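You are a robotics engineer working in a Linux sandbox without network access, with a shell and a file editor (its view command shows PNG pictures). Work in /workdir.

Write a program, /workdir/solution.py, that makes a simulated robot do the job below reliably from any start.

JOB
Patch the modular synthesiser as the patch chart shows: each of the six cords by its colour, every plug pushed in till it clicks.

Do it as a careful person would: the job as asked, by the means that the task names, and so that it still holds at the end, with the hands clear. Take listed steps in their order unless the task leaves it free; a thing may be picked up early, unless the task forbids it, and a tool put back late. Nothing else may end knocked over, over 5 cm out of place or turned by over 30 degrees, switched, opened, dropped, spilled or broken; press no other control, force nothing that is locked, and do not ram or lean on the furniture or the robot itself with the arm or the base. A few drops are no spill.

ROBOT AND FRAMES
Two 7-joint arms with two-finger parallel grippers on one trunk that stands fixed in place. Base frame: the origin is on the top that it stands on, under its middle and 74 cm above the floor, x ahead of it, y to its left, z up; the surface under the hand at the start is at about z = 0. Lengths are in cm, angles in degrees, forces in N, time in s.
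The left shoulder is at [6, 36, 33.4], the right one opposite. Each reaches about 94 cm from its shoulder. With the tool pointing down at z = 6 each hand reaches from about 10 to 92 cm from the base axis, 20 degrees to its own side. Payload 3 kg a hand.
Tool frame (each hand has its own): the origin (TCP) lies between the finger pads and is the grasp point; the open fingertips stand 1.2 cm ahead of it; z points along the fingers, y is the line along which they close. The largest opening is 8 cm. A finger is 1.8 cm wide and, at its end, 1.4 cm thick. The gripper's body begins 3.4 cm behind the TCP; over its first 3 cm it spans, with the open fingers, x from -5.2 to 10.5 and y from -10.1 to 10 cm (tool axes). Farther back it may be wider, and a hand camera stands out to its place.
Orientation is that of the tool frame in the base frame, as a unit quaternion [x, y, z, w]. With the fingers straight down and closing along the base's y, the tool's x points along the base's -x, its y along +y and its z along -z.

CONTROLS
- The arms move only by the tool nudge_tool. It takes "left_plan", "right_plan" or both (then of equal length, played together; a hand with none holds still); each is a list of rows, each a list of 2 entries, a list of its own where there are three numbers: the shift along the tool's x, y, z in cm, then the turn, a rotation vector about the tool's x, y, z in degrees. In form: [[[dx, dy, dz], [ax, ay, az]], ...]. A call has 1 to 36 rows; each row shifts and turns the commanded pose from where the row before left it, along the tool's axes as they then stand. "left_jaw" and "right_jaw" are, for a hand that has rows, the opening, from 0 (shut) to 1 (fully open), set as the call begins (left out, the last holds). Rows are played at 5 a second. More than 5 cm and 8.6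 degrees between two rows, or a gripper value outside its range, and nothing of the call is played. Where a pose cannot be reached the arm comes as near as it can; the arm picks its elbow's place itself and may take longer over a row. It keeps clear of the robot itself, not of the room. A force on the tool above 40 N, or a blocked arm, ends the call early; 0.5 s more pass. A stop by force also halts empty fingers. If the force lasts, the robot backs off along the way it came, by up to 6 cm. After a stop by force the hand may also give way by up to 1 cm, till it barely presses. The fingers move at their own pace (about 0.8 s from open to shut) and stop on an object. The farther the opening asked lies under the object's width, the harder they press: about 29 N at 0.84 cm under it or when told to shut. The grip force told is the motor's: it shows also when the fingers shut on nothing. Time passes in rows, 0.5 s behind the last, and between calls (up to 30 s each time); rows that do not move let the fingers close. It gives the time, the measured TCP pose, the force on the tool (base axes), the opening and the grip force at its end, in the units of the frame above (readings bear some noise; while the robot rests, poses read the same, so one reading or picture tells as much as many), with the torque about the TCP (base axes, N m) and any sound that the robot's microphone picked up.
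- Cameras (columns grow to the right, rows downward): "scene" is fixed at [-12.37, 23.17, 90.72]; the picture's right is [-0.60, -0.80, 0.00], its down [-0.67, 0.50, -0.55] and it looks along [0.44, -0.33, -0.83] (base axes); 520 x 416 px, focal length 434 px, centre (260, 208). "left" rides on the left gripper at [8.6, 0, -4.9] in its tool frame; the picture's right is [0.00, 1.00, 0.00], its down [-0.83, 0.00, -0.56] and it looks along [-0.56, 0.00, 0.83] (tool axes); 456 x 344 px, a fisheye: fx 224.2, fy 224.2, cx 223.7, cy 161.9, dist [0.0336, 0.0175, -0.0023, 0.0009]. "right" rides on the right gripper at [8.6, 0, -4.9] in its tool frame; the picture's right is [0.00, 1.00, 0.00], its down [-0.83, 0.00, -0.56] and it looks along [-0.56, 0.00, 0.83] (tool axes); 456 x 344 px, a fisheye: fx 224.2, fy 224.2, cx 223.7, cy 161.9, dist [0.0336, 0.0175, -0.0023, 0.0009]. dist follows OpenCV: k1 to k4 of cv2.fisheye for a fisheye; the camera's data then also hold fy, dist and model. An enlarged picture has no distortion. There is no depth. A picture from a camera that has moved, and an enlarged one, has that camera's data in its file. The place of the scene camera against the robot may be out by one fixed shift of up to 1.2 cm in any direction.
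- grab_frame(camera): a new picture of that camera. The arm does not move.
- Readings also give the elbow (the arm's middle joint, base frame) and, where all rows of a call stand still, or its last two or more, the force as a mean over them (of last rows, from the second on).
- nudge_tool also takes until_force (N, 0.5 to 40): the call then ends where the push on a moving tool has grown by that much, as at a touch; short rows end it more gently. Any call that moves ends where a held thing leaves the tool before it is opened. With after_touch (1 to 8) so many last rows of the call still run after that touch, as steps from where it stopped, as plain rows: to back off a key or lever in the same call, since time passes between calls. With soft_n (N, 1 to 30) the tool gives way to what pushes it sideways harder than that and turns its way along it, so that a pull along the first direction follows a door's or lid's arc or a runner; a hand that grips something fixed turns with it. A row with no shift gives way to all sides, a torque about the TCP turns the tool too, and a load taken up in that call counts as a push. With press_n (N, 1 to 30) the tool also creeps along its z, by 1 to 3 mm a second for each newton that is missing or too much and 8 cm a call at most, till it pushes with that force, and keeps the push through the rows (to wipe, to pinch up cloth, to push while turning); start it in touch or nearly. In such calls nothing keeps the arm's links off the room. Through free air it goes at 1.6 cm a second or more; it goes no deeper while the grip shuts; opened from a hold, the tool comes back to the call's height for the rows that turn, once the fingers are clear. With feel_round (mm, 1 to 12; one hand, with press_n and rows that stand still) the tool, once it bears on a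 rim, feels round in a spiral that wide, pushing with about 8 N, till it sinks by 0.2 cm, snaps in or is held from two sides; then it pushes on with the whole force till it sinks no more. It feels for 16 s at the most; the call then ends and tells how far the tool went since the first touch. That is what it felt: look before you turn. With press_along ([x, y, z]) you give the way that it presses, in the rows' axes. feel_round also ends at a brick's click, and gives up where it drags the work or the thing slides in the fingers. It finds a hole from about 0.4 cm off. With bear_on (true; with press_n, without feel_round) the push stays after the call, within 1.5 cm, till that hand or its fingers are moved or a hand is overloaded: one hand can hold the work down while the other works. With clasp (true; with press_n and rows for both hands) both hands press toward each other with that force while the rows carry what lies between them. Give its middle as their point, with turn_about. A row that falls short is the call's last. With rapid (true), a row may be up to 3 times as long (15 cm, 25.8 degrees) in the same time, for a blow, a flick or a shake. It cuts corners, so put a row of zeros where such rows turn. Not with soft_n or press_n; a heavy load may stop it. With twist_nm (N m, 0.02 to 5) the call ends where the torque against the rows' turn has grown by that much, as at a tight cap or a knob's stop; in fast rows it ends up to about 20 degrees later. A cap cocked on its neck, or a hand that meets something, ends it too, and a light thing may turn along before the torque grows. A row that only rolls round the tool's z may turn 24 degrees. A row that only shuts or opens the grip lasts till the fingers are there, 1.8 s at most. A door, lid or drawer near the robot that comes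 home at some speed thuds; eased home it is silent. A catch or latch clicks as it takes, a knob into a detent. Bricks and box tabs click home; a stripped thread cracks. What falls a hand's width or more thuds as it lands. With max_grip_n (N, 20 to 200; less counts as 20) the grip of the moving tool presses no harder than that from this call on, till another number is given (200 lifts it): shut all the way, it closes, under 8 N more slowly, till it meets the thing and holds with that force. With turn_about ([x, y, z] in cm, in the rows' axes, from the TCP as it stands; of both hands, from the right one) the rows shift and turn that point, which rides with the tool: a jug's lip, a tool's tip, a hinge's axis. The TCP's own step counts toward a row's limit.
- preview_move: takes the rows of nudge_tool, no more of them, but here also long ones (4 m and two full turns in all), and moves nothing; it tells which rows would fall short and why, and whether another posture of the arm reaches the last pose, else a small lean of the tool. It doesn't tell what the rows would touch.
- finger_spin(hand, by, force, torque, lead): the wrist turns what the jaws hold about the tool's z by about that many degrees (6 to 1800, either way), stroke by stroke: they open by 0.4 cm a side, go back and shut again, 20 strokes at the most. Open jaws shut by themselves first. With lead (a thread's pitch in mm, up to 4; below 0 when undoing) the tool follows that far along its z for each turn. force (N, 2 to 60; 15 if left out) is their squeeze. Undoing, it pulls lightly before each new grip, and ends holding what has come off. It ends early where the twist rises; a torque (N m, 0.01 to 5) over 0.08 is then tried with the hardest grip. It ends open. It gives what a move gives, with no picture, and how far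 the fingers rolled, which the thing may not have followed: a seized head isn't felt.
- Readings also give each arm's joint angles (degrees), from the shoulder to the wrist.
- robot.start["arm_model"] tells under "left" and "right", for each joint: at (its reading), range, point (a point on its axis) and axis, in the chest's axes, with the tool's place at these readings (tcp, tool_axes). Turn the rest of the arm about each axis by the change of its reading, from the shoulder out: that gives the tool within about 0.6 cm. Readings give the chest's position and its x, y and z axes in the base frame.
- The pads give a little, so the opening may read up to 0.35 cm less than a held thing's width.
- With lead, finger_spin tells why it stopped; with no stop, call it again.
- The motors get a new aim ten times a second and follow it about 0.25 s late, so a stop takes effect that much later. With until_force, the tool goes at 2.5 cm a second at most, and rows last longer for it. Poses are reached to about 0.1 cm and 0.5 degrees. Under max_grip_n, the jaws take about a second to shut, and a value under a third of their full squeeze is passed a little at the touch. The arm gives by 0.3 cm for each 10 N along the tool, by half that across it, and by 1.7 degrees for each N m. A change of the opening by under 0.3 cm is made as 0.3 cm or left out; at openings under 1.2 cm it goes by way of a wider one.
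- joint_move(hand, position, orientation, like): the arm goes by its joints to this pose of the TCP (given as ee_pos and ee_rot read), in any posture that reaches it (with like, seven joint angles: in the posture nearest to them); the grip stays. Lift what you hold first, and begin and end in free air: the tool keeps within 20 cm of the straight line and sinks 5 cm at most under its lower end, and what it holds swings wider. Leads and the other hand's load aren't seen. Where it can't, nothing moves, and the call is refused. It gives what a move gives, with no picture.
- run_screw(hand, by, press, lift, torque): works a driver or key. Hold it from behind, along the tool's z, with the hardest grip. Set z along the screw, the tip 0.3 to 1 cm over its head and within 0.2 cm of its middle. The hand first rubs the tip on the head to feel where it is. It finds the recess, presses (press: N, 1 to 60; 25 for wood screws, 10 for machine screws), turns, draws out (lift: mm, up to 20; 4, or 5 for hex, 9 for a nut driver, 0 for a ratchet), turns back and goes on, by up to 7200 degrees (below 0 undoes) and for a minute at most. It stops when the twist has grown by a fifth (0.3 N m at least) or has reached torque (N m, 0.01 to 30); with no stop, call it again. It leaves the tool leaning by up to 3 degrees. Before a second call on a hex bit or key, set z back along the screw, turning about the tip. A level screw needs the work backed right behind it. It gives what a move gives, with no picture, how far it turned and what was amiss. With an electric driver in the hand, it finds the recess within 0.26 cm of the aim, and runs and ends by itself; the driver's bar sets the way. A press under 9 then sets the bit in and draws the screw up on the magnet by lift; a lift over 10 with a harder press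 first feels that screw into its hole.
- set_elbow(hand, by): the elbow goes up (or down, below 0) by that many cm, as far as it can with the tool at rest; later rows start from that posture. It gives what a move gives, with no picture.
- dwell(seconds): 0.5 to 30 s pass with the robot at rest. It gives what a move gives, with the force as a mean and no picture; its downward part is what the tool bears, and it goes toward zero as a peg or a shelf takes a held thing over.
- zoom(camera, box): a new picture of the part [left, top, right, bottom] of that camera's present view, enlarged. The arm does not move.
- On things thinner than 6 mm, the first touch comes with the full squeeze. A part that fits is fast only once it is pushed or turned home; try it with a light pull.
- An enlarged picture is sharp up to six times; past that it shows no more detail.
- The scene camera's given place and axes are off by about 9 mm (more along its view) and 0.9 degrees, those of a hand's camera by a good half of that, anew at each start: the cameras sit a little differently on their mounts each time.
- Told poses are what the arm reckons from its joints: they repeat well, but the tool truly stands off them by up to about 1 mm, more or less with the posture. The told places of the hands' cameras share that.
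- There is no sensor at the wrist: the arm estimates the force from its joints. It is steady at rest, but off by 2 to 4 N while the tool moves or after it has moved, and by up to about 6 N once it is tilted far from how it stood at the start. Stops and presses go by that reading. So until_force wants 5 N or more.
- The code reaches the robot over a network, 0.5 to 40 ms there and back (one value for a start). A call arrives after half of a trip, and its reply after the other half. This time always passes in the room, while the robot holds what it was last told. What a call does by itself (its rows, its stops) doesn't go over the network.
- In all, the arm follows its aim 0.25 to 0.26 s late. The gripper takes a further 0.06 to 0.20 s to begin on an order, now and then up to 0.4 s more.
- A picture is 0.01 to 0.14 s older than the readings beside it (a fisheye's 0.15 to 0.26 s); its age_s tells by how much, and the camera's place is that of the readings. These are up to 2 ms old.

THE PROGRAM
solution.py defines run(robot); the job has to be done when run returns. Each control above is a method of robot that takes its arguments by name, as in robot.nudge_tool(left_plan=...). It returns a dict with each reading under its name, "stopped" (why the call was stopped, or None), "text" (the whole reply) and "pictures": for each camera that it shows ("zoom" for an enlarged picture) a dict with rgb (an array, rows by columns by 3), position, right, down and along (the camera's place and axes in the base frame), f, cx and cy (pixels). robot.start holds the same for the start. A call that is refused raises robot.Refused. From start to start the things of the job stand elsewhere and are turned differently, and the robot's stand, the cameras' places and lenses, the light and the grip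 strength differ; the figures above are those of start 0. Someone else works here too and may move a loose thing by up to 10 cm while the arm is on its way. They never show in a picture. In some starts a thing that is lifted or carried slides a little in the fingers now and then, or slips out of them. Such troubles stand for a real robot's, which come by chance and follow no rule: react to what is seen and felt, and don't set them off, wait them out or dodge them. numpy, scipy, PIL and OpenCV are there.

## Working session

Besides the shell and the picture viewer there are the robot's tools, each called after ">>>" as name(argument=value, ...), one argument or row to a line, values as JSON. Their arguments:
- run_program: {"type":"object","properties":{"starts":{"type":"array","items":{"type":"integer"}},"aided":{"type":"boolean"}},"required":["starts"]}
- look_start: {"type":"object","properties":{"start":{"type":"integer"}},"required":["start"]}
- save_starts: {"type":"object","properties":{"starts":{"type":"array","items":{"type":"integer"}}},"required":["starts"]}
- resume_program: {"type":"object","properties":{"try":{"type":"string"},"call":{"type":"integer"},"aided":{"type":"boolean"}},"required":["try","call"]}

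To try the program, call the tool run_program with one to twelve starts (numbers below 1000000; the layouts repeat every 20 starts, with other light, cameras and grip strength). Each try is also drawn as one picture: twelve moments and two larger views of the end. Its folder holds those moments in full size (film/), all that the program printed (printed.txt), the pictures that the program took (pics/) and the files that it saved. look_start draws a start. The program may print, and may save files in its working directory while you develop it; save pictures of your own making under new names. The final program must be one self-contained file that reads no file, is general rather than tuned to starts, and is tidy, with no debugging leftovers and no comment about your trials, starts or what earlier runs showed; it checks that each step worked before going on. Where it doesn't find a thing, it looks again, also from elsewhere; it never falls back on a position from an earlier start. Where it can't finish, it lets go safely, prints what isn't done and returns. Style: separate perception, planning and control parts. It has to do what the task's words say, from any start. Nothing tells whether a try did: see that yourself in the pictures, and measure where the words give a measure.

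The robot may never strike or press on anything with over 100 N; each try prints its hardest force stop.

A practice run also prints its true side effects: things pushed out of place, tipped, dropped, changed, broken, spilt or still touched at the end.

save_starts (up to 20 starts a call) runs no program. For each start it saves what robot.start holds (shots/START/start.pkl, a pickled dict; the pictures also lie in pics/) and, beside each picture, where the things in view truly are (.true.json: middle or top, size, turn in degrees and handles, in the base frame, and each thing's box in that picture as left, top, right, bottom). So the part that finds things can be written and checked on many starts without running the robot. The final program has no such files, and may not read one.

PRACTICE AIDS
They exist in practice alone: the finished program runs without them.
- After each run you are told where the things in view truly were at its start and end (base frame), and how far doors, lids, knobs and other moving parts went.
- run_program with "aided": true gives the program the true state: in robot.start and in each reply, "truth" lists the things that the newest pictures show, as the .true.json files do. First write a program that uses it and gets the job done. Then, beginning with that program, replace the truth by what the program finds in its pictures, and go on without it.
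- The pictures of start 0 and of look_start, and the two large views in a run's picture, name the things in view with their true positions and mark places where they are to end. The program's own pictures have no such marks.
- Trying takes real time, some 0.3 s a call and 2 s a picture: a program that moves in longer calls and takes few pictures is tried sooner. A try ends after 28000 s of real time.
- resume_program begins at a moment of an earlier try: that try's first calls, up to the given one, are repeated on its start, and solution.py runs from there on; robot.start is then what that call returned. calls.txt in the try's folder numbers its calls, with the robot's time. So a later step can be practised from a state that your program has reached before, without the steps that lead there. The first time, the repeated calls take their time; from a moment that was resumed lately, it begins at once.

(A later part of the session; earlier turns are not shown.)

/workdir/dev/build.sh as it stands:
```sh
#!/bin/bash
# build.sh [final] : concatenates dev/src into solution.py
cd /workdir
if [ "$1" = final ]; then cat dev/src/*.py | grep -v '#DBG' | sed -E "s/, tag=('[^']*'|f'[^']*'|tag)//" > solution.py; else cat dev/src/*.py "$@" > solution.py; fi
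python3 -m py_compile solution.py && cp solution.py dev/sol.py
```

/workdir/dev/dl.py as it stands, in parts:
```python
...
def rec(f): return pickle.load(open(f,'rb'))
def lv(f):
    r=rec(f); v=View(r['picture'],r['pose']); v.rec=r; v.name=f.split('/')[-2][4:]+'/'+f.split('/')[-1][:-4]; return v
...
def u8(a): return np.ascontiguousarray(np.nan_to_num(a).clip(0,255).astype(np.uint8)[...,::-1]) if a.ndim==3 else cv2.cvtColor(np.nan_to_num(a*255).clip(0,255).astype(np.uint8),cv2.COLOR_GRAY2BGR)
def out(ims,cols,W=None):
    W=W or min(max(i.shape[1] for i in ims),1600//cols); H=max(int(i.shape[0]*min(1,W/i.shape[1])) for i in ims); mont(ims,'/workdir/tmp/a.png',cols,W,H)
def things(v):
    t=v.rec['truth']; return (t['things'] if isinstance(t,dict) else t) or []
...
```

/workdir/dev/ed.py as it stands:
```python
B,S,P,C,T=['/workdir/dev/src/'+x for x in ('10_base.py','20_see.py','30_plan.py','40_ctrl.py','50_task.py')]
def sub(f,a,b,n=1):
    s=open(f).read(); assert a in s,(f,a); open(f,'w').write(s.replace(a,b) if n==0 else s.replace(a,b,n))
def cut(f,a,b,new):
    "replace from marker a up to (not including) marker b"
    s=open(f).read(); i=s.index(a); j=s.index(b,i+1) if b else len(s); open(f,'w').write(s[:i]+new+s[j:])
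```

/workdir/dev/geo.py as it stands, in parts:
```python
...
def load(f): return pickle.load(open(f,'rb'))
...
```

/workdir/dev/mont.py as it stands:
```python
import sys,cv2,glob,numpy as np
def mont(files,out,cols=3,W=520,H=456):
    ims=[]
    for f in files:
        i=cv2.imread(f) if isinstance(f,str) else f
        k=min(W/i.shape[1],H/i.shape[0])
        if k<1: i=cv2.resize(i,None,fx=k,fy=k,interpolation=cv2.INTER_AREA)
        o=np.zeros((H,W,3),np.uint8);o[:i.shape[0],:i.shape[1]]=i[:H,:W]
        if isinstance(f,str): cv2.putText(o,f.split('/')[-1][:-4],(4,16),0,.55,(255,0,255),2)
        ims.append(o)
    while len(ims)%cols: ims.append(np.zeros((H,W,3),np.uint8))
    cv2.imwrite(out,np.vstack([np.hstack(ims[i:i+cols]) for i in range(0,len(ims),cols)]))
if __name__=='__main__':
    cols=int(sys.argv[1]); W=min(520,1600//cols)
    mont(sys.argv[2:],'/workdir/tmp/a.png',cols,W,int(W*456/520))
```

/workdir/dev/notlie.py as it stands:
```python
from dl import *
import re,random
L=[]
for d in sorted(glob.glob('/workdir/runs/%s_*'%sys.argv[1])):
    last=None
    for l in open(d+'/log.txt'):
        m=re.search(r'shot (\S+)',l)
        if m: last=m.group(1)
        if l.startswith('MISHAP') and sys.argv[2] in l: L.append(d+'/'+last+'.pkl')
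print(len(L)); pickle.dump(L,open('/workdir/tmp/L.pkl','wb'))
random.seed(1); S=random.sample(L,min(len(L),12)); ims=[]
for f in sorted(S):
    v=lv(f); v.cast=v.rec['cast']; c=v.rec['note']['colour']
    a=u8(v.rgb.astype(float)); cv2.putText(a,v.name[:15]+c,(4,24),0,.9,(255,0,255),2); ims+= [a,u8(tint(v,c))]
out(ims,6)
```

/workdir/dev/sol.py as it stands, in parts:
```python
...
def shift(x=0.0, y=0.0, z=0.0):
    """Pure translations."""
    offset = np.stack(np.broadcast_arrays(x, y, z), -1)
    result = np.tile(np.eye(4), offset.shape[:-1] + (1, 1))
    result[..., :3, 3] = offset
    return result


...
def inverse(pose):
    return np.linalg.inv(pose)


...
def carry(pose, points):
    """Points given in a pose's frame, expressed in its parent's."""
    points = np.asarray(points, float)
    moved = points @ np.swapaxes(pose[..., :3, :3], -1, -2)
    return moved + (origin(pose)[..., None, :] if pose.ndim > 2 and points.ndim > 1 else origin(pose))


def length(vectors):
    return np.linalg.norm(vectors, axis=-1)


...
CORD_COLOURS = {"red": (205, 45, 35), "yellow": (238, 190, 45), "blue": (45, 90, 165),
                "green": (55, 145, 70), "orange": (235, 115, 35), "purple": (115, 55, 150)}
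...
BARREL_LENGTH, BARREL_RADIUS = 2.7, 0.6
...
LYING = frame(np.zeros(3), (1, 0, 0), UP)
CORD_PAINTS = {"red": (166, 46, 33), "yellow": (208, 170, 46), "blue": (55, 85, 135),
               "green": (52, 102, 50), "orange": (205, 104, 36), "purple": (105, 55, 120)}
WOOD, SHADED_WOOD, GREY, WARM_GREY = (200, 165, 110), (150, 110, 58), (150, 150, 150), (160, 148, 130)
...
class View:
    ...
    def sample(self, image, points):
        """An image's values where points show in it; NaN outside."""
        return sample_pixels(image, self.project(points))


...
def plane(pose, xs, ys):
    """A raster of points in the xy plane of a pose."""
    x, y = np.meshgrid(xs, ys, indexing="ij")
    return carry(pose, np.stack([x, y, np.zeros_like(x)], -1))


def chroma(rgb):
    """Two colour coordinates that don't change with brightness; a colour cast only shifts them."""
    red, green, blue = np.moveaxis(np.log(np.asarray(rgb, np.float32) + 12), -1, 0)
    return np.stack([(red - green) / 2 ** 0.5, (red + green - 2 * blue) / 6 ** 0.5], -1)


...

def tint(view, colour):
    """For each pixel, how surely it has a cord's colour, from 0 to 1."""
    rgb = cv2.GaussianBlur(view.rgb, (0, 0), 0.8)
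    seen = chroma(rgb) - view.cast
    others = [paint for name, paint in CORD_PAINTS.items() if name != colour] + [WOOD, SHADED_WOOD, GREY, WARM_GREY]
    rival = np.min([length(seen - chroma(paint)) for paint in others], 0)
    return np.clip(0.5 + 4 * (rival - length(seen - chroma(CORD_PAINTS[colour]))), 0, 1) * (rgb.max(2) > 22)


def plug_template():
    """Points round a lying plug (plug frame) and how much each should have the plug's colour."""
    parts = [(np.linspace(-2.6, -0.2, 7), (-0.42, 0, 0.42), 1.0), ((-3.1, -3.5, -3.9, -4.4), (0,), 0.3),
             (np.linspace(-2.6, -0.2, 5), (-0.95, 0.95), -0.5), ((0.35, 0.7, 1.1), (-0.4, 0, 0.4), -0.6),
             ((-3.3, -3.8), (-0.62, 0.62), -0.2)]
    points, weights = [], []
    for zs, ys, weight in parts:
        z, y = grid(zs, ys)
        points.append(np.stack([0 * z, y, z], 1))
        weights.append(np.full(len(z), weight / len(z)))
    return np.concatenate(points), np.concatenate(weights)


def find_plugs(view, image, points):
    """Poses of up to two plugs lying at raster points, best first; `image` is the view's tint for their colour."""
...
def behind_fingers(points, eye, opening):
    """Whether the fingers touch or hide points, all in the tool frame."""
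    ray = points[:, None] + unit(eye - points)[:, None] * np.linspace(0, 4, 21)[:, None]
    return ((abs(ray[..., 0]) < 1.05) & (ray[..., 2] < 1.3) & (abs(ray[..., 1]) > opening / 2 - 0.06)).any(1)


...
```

View /workdir/tmp/a.png

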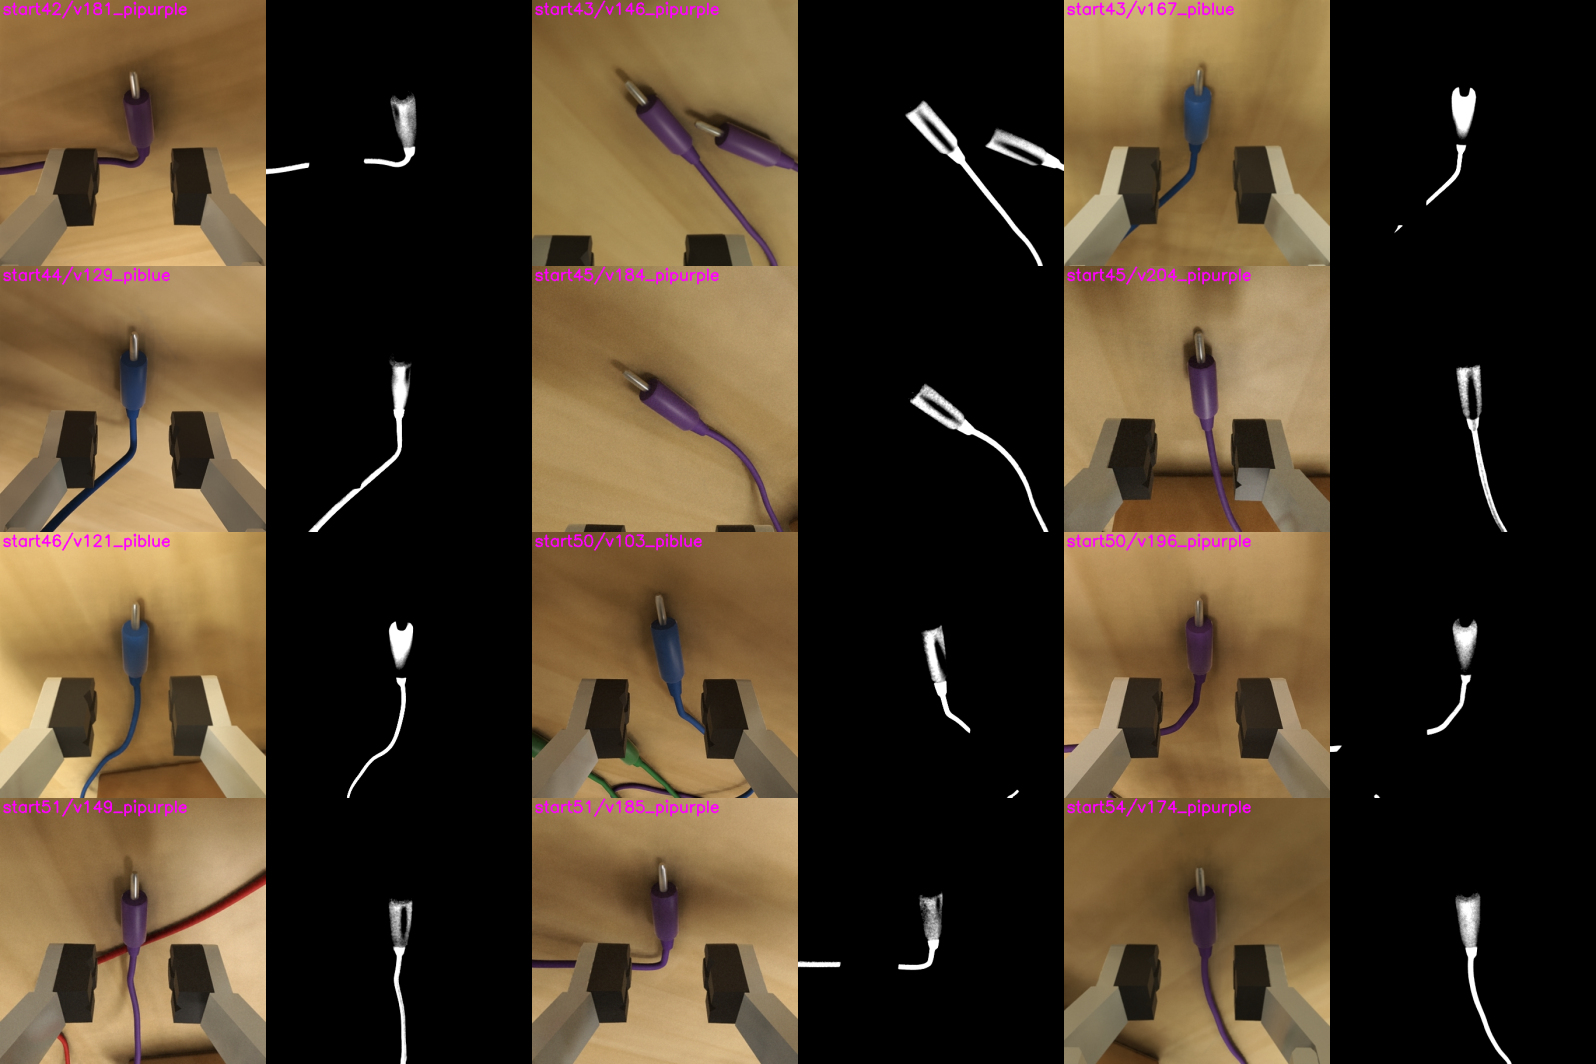

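```bash
cd /workdir/dev; cat > t13.py <<'E'
from dl import *
D={}
BG=[]
rng=np.random.default_rng(0)
n=0
for f in sorted(glob.glob('/workdir/runs/023_*/v*.pkl')):
    tag=f.split('/')[-1].split('_')[1]
    if tag not in('pick','offer','held','aim','spot'): continue
    v=lv(f); v.cast=v.rec['cast']; rgb=cv2.GaussianBlur(v.rgb,(0,0),0.8)
    T=things(v)
    if n==0 and T: print(T[0]); n=1
    if tag=='spot': continue
    note=v.rec['note']; c=note['colour']
    if tag=='pick' and note['drop']: continue
    tg=v.rec['target']
    if tag=='aim': tg=carry(v.rec['tools'][note['holder']]@note['grip'],(0,0,-0.4))
    t=[x for x in T if x['name']==c+' patch plug' and length(np.array(x['centre'])-tg)<1.5]
    if not t: continue
    if tag=='pick': P=np.array(t[0]['centre'])+rng.uniform(-.33,.33,(60,3))
    else:
        P=carry(v.rec['tools'][note['holder']]@note['grip'],np.c_[rng.uniform(-.3,.3,(60,2)),rng.uniform(-2.4,-0.3,60)])
        tool=v.rec['tools'][note['holder']]
        P=P[~behind_fingers(carry(inverse(tool),P),carry(inverse(tool),v.eye),1.0)]
        if not len(P): continue
    s=v.sample(rgb,P); s=s[np.isfinite(s[:,0])]
    D.setdefault((tag,c),[]).append(np.c_[chroma(s)-v.cast,s])
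    if tag=='pick':
        s=rgb.reshape(-1,3)[rng.integers(0,rgb.size//3,150)]; BG.append(np.c_[chroma(s)-v.cast,s])
D={k:np.concatenate(x) for k,x in D.items()}; BG=np.concatenate(BG)
pickle.dump((D,BG),open('/workdir/tmp/cols.pkl','wb'))
ims=[]
for tags in (('pick',),('offer','held')):
    im=np.full((800,800,3),255,np.uint8)
    px=lambda c:(int(300+c[0]*400),int(520-c[1]*400))
    for b in BG[::3]: cv2.circle(im,px(b),1,(120,120,120),-1)
    for (tag,c),X in D.items():
        if tag in tags:
            for b in X[::2]: cv2.circle(im,px(b),1,CORD_COLOURS[c][::-1],-1)
    for p in list(CORD_PAINTS.values())+[WOOD,SHADED_WOOD,GREY,WARM_GREY]: cv2.circle(im,px(chroma(p)),7,(0,0,0),2)
    ims.append(im)
out(ims,2)
E
python3 t13.py
```

```text
{'name': 'red patch cord', 'centre': [27.3, 44.2, 0.2], 'corners': [[25.1, 35.8, 0.6], [31.9, 49.6, 0.2], [29.3, 51.0, 0.2], [21.6, 37.7, 0.6]], 'top_z': 0.6}Traceback (most recent call last):
  File "/workdir/dev/t13.py", line 16, in <module>
    if tag=='aim': tg=carry(v.rec['tools'][note['holder']]@note['grip'],(0,0,-0.4))
                                           ~~~~^^^^^^^^^^
KeyError: 'holder'
```

View /workdir/tmp/a.png

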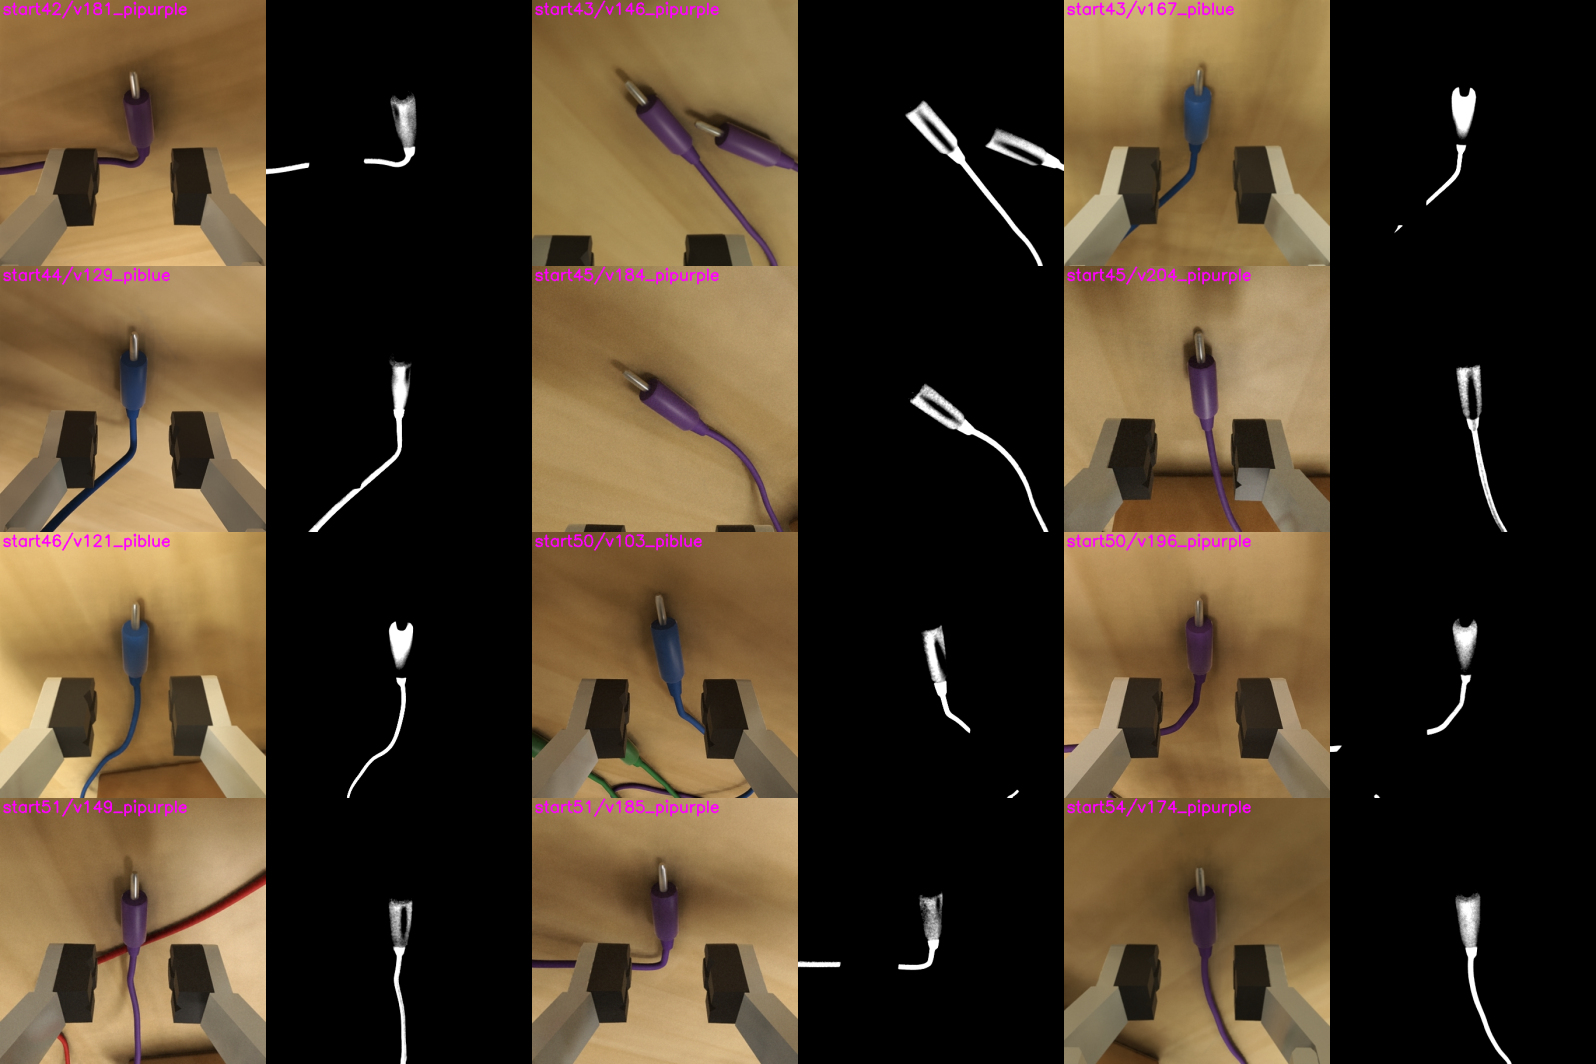

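```bash
cd /workdir/dev; sed -i "s/if tag not in('pick','offer','held','aim','spot'): continue/if tag not in('pick','offer','held'): continue/" t13.py; python3 t13.py >/dev/null && echo ok
```

```text
ok
```

View /workdir/tmp/a.png

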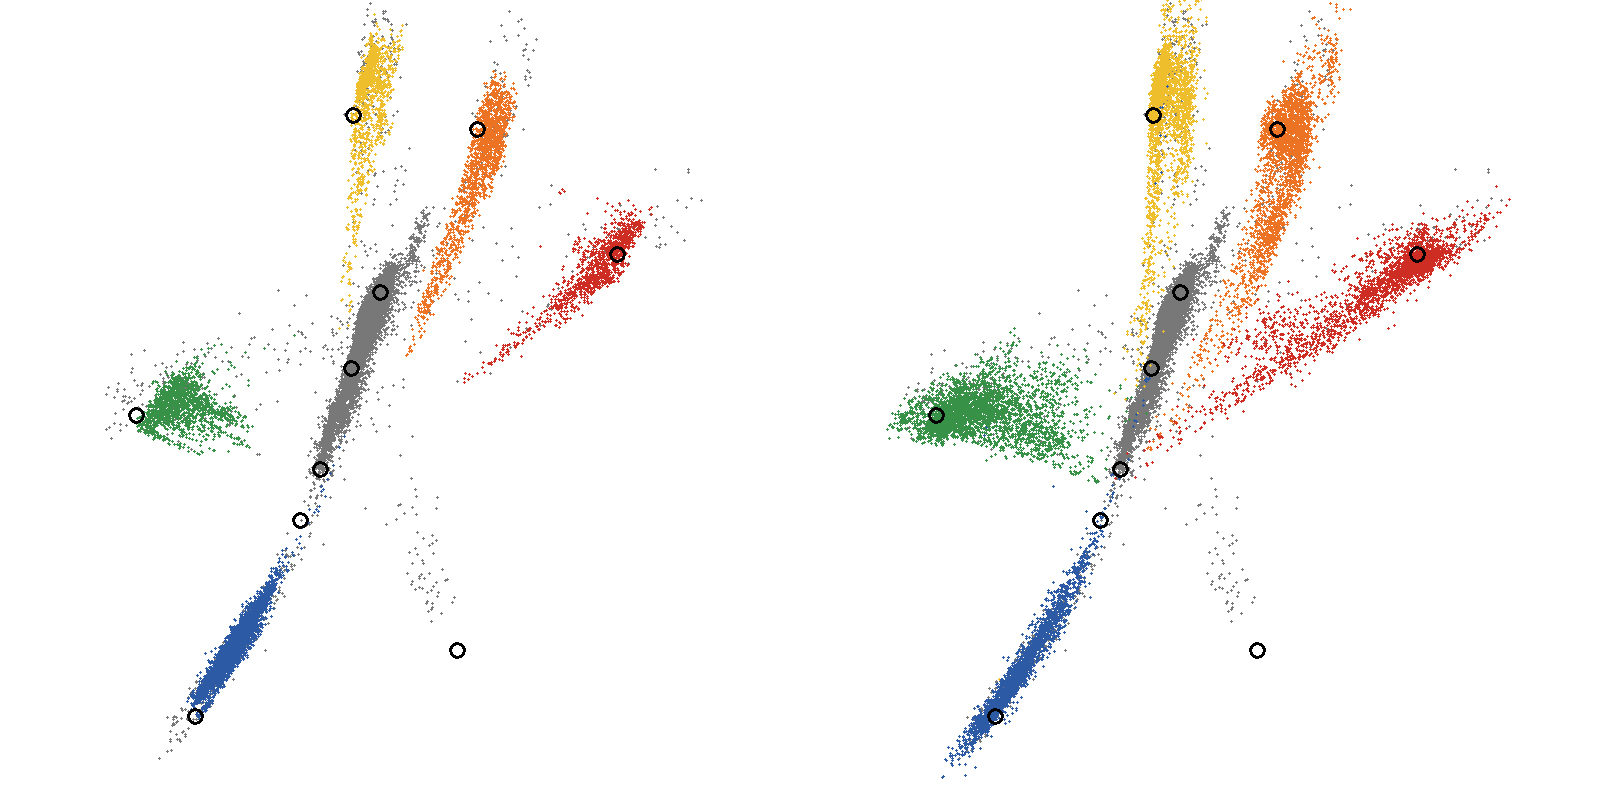

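```bash
cd /workdir/dev; cat > /tmp/x.py <<'E'
from dl import *
import collections
C=collections.Counter()
for f in sorted(glob.glob('/workdir/runs/023_start42/v*.pkl'))[::3]:
    for t in things(lv(f)): C[t['name']]+=1
print(C)
for f in sorted(glob.glob('/workdir/runs/023_start42/v*check*.pkl'))[:1]:
    for t in things(lv(f)): print(t)
E
cp /tmp/x.py x.py; python3 x.py; ls ../runs/023_start42 | grep -v pkl
```

```text
Counter({'red patch plug': 144, 'yellow patch plug': 144, 'blue patch plug': 144, 'green patch plug': 144, 'orange patch plug': 144, 'red patch cord': 72, 'yellow patch cord': 72, 'blue patch cord': 72, 'green patch cord': 72, 'orange patch cord': 72, 'purple patch cord': 72})
{'name': 'red patch cord', 'centre': [37.1, 30.7, 9.3], 'corners': [[32.4, 24.7, 9.9], [43.5, 31.4, 8.1], [41.9, 33.4, 8.1], [32.2, 33.1, 10.6]], 'top_z': 10.7}
{'name': 'red patch plug', 'centre': [32.3, 24.9, 6.2], 'size': [1.2, 1.2, 5.2], 'yaw': 115.0, 'tilt': 0, 'foot_top_z': [3.6, 8.8]}
{'name': 'red patch plug', 'centre': [32.3, 31.7, 6.2], 'size': [1.2, 1.2, 5.2], 'yaw': -91.0, 'tilt': 0, 'foot_top_z': [3.6, 8.8]}
{'name': 'yellow patch cord', 'centre': [34.8, 26.3, 10.1], 'corners': [[32.2, 18.0, 9.9], [40.6, 28.1, 10.1], [39.6, 30.1, 10.2], [28.5, 28.3, 8.6]], 'top_z': 10.7}
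{'name': 'yellow patch plug', 'centre': [28.5, 28.3, 6.2], 'size': [1.2, 1.2, 5.2], 'yaw': 73.0, 'tilt': 0, 'foot_top_z': [3.6, 8.8]}
{'name': 'yellow patch plug', 'centre': [32.3, 18.1, 6.2], 'size': [1.2, 1.2, 5.2], 'yaw': 6.0, 'tilt': 0, 'foot_top_z': [3.6, 8.8]}
{'name': 'blue patch cord', 'centre': [33.9, 12.7, 10.2], 'corners': [[28.5, 2.8, 8.6], [35.5, 6.3, 10.2], [33.1, 21.6, 11.2], [28.5, 23.2, 8.6]], 'top_z': 11.2}
{'name': 'blue patch plug', 'centre': [28.5, 23.2, 6.2], 'size': [1.2, 1.2, 5.2], 'yaw': -180.0, 'tilt': 0, 'foot_top_z': [3.6, 8.8]}
{'name': 'blue patch plug', 'centre': [28.5, 2.8, 6.2], 'size': [1.2, 1.2, 5.2], 'yaw': 137.0, 'tilt': 0, 'foot_top_z': [3.6, 8.8]}
{'name': 'green patch cord', 'centre': [37.6, 3.2, 8.0], 'corners': [[41.7, -1.0, 6.2], [43.0, 1.9, 4.5], [32.3, 7.9, 8.6], [32.3, 4.5, 8.6]], 'top_z': 10.5}
{'name': 'green patch plug', 'centre': [32.3, 7.9, 6.2], 'size': [1.2, 1.2, 5.2], 'yaw': -72.0, 'tilt': 0, 'foot_top_z': [3.6, 8.8]}
{'name': 'green patch plug', 'centre': [32.3, 4.5, 6.2], 'size': [1.2, 1.2, 5.2], 'yaw': -43.0, 'tilt': 0, 'foot_top_z': [3.6, 8.8]}
{'name': 'orange patch cord', 'centre': [34.3, -6.6, 9.2], 'corners': [[34.9, -13.0, 6.8], [37.4, -12.7, 8.2], [32.5, 1.0, 9.9], [32.3, 1.1, 8.6]], 'top_z': 10.8}
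{'name': 'orange patch plug', 'centre': [32.3, 1.1, 6.2], 'size': [1.2, 1.2, 5.2], 'yaw': -10.0, 'tilt': 0, 'foot_top_z': [3.6, 8.8]}
{'name': 'orange patch plug', 'centre': [32.3, -2.3, 6.2], 'size': [1.2, 1.2, 5.2], 'yaw': -30.0, 'tilt': 0, 'foot_top_z': [3.6, 8.8]}
{'name': 'purple patch cord', 'centre': [32.6, 5.3, 10.3], 'corners': [[28.5, -5.3, 10.6], [32.6, -3.6, 10.9], [32.2, 15.0, 9.8], [28.5, 16.4, 8.6]], 'top_z': 11.0}
calls.txt
film
film.png
log.txt
pics
printed.txt
solution.py
```

```bash
cd /workdir/dev; cat > x.py <<'E'
from dl import *
D,BG=pickle.load(open('/workdir/tmp/cols.pkl','rb'))
rng=np.random.default_rng(0); X={'pick':[], 'held':[]}; B2=[]
for f in sorted(glob.glob('/workdir/runs/023_*/v*.pkl')):
    tag=f.split('/')[-1].split('_')[1]
    if tag not in('pick','offer','held'): continue
    v=lv(f); v.cast=v.rec['cast']; note=v.rec['note']
    rgb=cv2.GaussianBlur(v.rgb,(0,0),0.8)
    if tag!='pick':
        s=rgb.reshape(-1,3)[rng.integers(0,rgb.size//3,60)]; s=s[s.max(1)>22]; B2.append(chroma(s)-v.cast)
    if note['colour']!='purple' or note.get('drop'): continue
    if tag=='pick': P=v.rec['target']+rng.uniform(-.3,.3,(60,3))
    else:
        tool=v.rec['tools'][note['holder']]
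        P=carry(tool@note['grip'],np.c_[rng.uniform(-.3,.3,(60,2)),rng.uniform(-2.4,-0.3,60)])
        P=P[~behind_fingers(carry(inverse(tool),P),carry(inverse(tool),v.eye),1.0)]
        if not len(P): continue
    s=v.sample(rgb,P); s=s[np.isfinite(s[:,0])]
    X['pick' if tag=='pick' else 'held'].append(chroma(s)-v.cast)
im=np.full((800,800,3),255,np.uint8)
px=lambda c:(int(300+c[0]*400),int(520-c[1]*400))
for b in np.concatenate(B2): cv2.circle(im,px(b),1,(120,120,120),-1)
for k,col in (('pick',(150,55,115)),('held',(255,0,255))):
    for b in np.concatenate(X[k])[::2]: cv2.circle(im,px(b),1,col,-1)
for p in list(CORD_PAINTS.values())+[WOOD,SHADED_WOOD,GREY,WARM_GREY]: cv2.circle(im,px(chroma(p)),7,(0,0,0),2)
out([im],1)
E
python3 x.py
```

```text
(no output)
```

View /workdir/tmp/a.png

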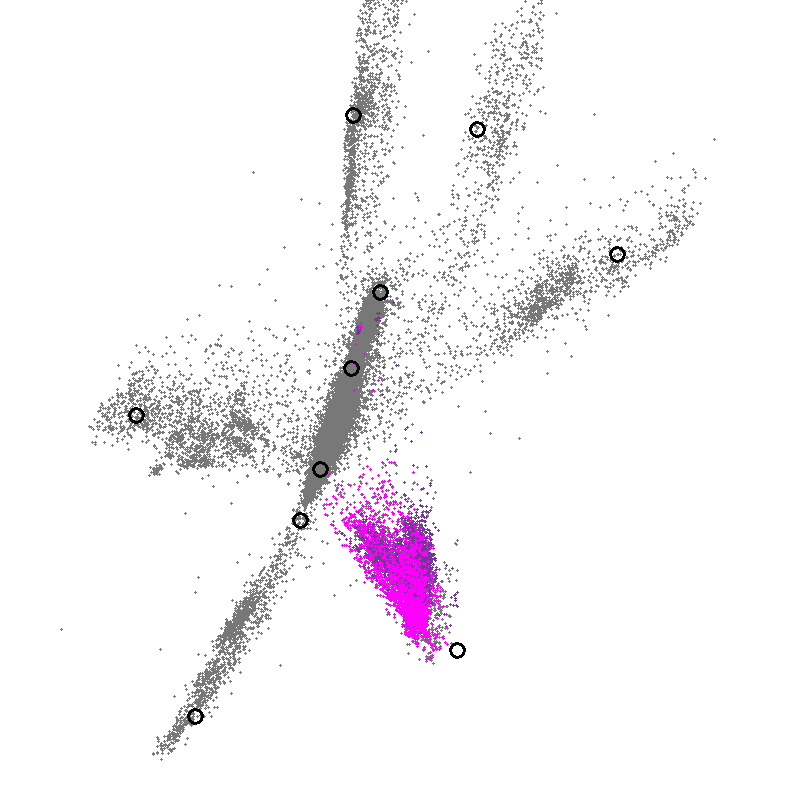

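```bash
cd /workdir/dev; cp sol.py sol_old.py; cat > x.py <<'E'
from ed import *
cut(B,'CORD_PAINTS = ','\0' if 0 else None,'''
# Gloss washes a paint out and shade deepens it, so each covers a stretch of chroma; so do wood and all that is grey.
CORD_PAINTS = {"red": ((0.47, 0.41), (0.97, 0.8)), "yellow": ((0.14, 0.8), (0.21, 1.4)),
               "blue": ((-0.075, -0.16), (-0.35, -0.58)), "green": ((-0.16, 0.25), (-0.5, 0.26)),
               "orange": ((0.38, 0.64), (0.58, 1.3)), "purple": ((0.24, -0.01), (0.33, -0.35))}
BACKGROUND = ((0.01, 0.04), (0.25, 0.7))
WOOD = (200, 165, 110)
''')
cut(S,'def tint(','def plug_template','''def stretch_distance(points, ends):
    """How far points lie from the line between two ends."""
    first, last = np.array(ends, np.float32)
    share = np.clip((points - first) @ (last - first) / length(last - first) ** 2, 0, 1)
    return length(points - first - share[..., None] * (last - first))


def tint(view, colour):
    """For each pixel, how surely it has a cord's colour, from 0 to 1."""
    rgb = cv2.GaussianBlur(view.rgb, (0, 0), 0.8)
    seen = chroma(rgb) - view.cast
    others = [paint for name, paint in CORD_PAINTS.items() if name != colour] + [BACKGROUND]
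    rival = np.min([stretch_distance(seen, paint) for paint in others], 0)
    return np.clip(0.5 + 6 * (rival - stretch_distance(seen, CORD_PAINTS[colour])), 0, 1) * (rgb.max(2) > 22)


''')
E
python3 x.py; ./build.sh; cat > t14.py <<'E'
from dl import *
import sol_old,collections
sol.log=sol_old.log=lambda *a:0
R=collections.defaultdict(list); bad=[]
def pts(m,r):
    span=np.arange(-r,r,0.2); return plane(shift(m[0],m[1],BARREL_RADIUS),span,span).reshape(-1,3)
fs=sorted(glob.glob('/workdir/runs/%s_*/v*pick*.pkl'%sys.argv[1]))
for f in fs[::2] if len(sys.argv)<3 else fs[1::2]:
    v=lv(f); v.cast=v.rec['cast']; note=v.rec['note']; c=note['colour']
    if note['drop']: continue
    P=pts(v.rec['target'],4)
    r=[]
    for M in (sol_old,sol):
        found=[p for p in find_plugs(v,M.tint(v,c),P) if length(carry(p,(0,0,-1.35))-v.rec['target'])<2.5 and p[:3,2]@note['thing'][:3,2]>.85]
        r.append(len(found)>0)
    R[c].append(r)
    if not r[1]: bad.append(v)
for c in R: print(c,len(R[c]),np.mean(R[c],0))
ims=[]
for v in bad[:12]:
    c=v.rec['note']['colour']; a=u8(v.rgb.astype(float)); cv2.putText(a,v.name[:15]+c,(4,24),0,.9,(255,0,255),2); ims+= [a,u8(tint(v,c))]
print(len(bad)); out(ims,6)
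E
time python3 t14.py 023
```

```text
green 27 [0.93 0.93]
orange 28 [1. 1.]
red 20 [1. 1.]
yellow 23 [0.96 0.96]
blue 62 [0.69 0.98]
purple 93 [0.56 0.99]
5
real	0m32.195s
user	0m31.449s
sys	0m1.431s
```

View /workdir/tmp/a.png

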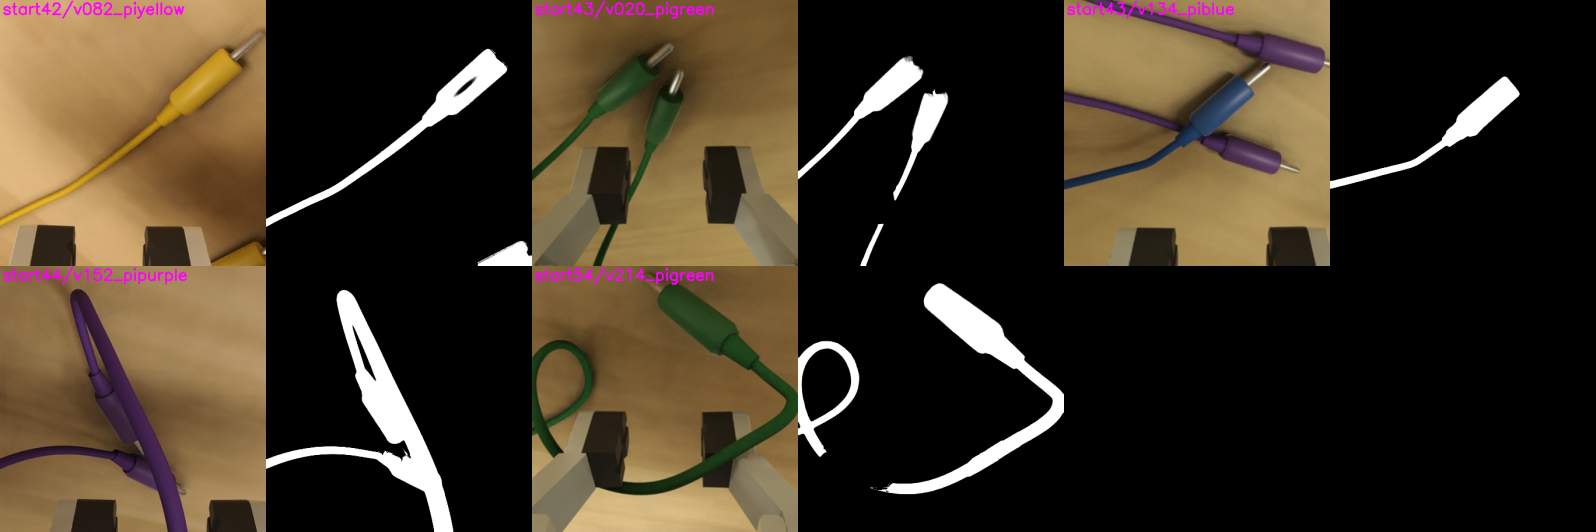

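```bash
cd /workdir; for s in 42 43 44 45 46 50 51 54; do echo == $s; grep -nE "force on the tool passed|blocked" runs/023_start$s/log.txt | grep -v MISHAP | sed -E 's/ +/ /g; s/stopped.*passed/PASSED/' | cut -c1-260; done
```

```text
== 42
== 43
671: t=744.9 nudge_tool right p [27.49 7.79 19.81] F [ 1.3 -2.3 -4.9] w 1.04 q [ 47 6 18 132 -8 52 -33] PASSED its limit at 65 N (the readings are from after the stop); the commanded pose is now the measured one']
675: t=749.6 joint_move right p [37.9 -0.99 23.28] F [ -5.3 0.8 -13.6] w 1.04 q [ 38 1 11 131 -5 59 -41] PASSED its limit at 51 N (the readings are from after the stop); the commanded pose is now the measured one']
680: t=753.7 joint_move right p [38.93 -3.67 23.22] F [-11.2 6.8 -20.5] w 1.04 q [ 36 1 10 131 -5 62 -42] PASSED its limit at 57 N (the readings are from after the stop); the commanded pose is now the measured one']
684: t=756.2 nudge_tool right p [38.14 -3.65 23.44] F [ -7.7 5.2 -16.8] w 1.04 q [ 36 0 10 131 -5 64 -42] PASSED its limit at 46 N (the readings are from after the stop); the commanded pose is now the measured one']
685: t=758.0 joint_move right p [38.02 -2.15 23.7 ] F [ -7.2 2.6 -17.9] w 1.04 q [ 36 3 11 127 -2 67 -33] PASSED its limit at 68 N (the readings are from after the stop); the commanded pose is now the measured one']
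689: t=760.5 nudge_tool right p [37.31 -2.31 24.03] F [ -6. 2.7 -15.3] w 1.04 q [ 36 2 12 127 -2 70 -34] PASSED its limit at 43 N (the readings are from after the stop); the commanded pose is now the measured one']
690: t=762.0 joint_move right p [38.03 -3.9 23.55] F [ -9.6 7. -18.3] w 1.04 q [ 35 3 11 128 -2 70 -35] PASSED its limit at 49 N (the readings are from after the stop); the commanded pose is now the measured one']
910: t=1026.1 nudge_tool right p [ 31.37 -66.31 1.27] F [ 1.9 1. -0.7] w 1.24 q [-51 22 0 154 -2 4 -57] PASSED its limit at 40 N (the readings are from after the stop); the commanded pose is now the measured one']
== 44
== 45
1237: t=1386.6 nudge_tool left p [29.03 -7.02 7.44] F [-0.8 0.6 1.9] w 0.0 q [ 55 19 6 140 -4 20 95] PASSED its limit at 80 N (the readings are from after the stop); the commanded pose is now the measured one']
== 46
359: t=415.4 nudge_tool right p [ 32.35 -18.92 7.15] F [-2.1 -1.9 4. ] w 1.15 q [ 142 -5 -118 169 -32 10 -184] PASSED its limit at 49 N (the readings are from after the stop); the commanded pose is now the measured one']
361: t=417.3 nudge_tool right p [ 32.36 -18.92 7.15] F [-2.1 -0.5 2.9] w 1.15 q [ 142 -6 -118 169 -32 10 -184] PASSED its limit at 47 N (the readings are from after the stop); the commanded pose is now the measured one']
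1383: t=1671.0 nudge_tool left p [ 28.56 -23.69 6.76] F [-1.1 -0.8 4.5] w 0.06 q [ 70 37 -1 106 1 37 49] PASSED its limit at 524 N (the readings are from after the stop); the commanded pose is now the measured one']
1384: t=1673.0 nudge_tool left p [ 28.11 -24.63 6.95] F [-1.4 0.9 0.2] w 0.0 q [ 71 38 -1 104 1 39 50] PASSED its limit at 52 N (the readings are from after the stop); the commanded pose is now the measured one']
== 50
984: t=1035.9 nudge_tool right p [ 39.62 -47.43 1.44] F [-0.9 0.7 0. ] w 2.46 q [ -21 19 5 155 46 14 -152] PASSED its limit at 40 N (the readings are from after the stop); the commanded pose is now the measured one']
== 51
== 54
413: t=536.1 nudge_tool left p [28.78 64.22 2.63] F [0.6 2.6 4.3] w 2.51 q [-26 19 -26 156 -50 10 -42] PASSED its limit at 45 N (the readings are from after the stop); the commanded pose is now the measured one']
1261: t=1528.7 joint_move right p [33.36 19.65 18.83] F [ -8.5 5.9 -10.6] w 1.84 q [ 64 22 0 112 0 46 37] PASSED its limit at 51 N (the readings are from after the stop); the commanded pose is now the measured one']
1271: t=1536.3 joint_move right p [37.81 13.58 14.5 ] F [-14.3 15. 2.4] w 2.46 q [ 58 22 -1 119 3 40 37] PASSED its limit at 49 N (the readings are from after the stop); the commanded pose is now the measured one']
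1280: t=1541.2 joint_move right p [37.66 12.79 13.19] F [-14. 15.4 2.4] w 2.46 q [ 57 22 -1 120 5 37 37] PASSED its limit at 49 N (the readings are from after the stop); the commanded pose is now the measured one']
1289: t=1546.1 joint_move right p [37.59 12.07 12.27] F [-14.3 17.8 -0.7] w 2.76 q [ 56 22 0 122 6 35 37] PASSED its limit at 50 N (the readings are from after the stop); the commanded pose is now the measured one']
1299: t=1555.4 joint_move right p [37.27 11.66 12.15] F [-13.6 18.6 1.6] w 2.92 q [ 56 22 0 123 7 34 38] PASSED its limit at 49 N (the readings are from after the stop); the commanded pose is now the measured one']
```

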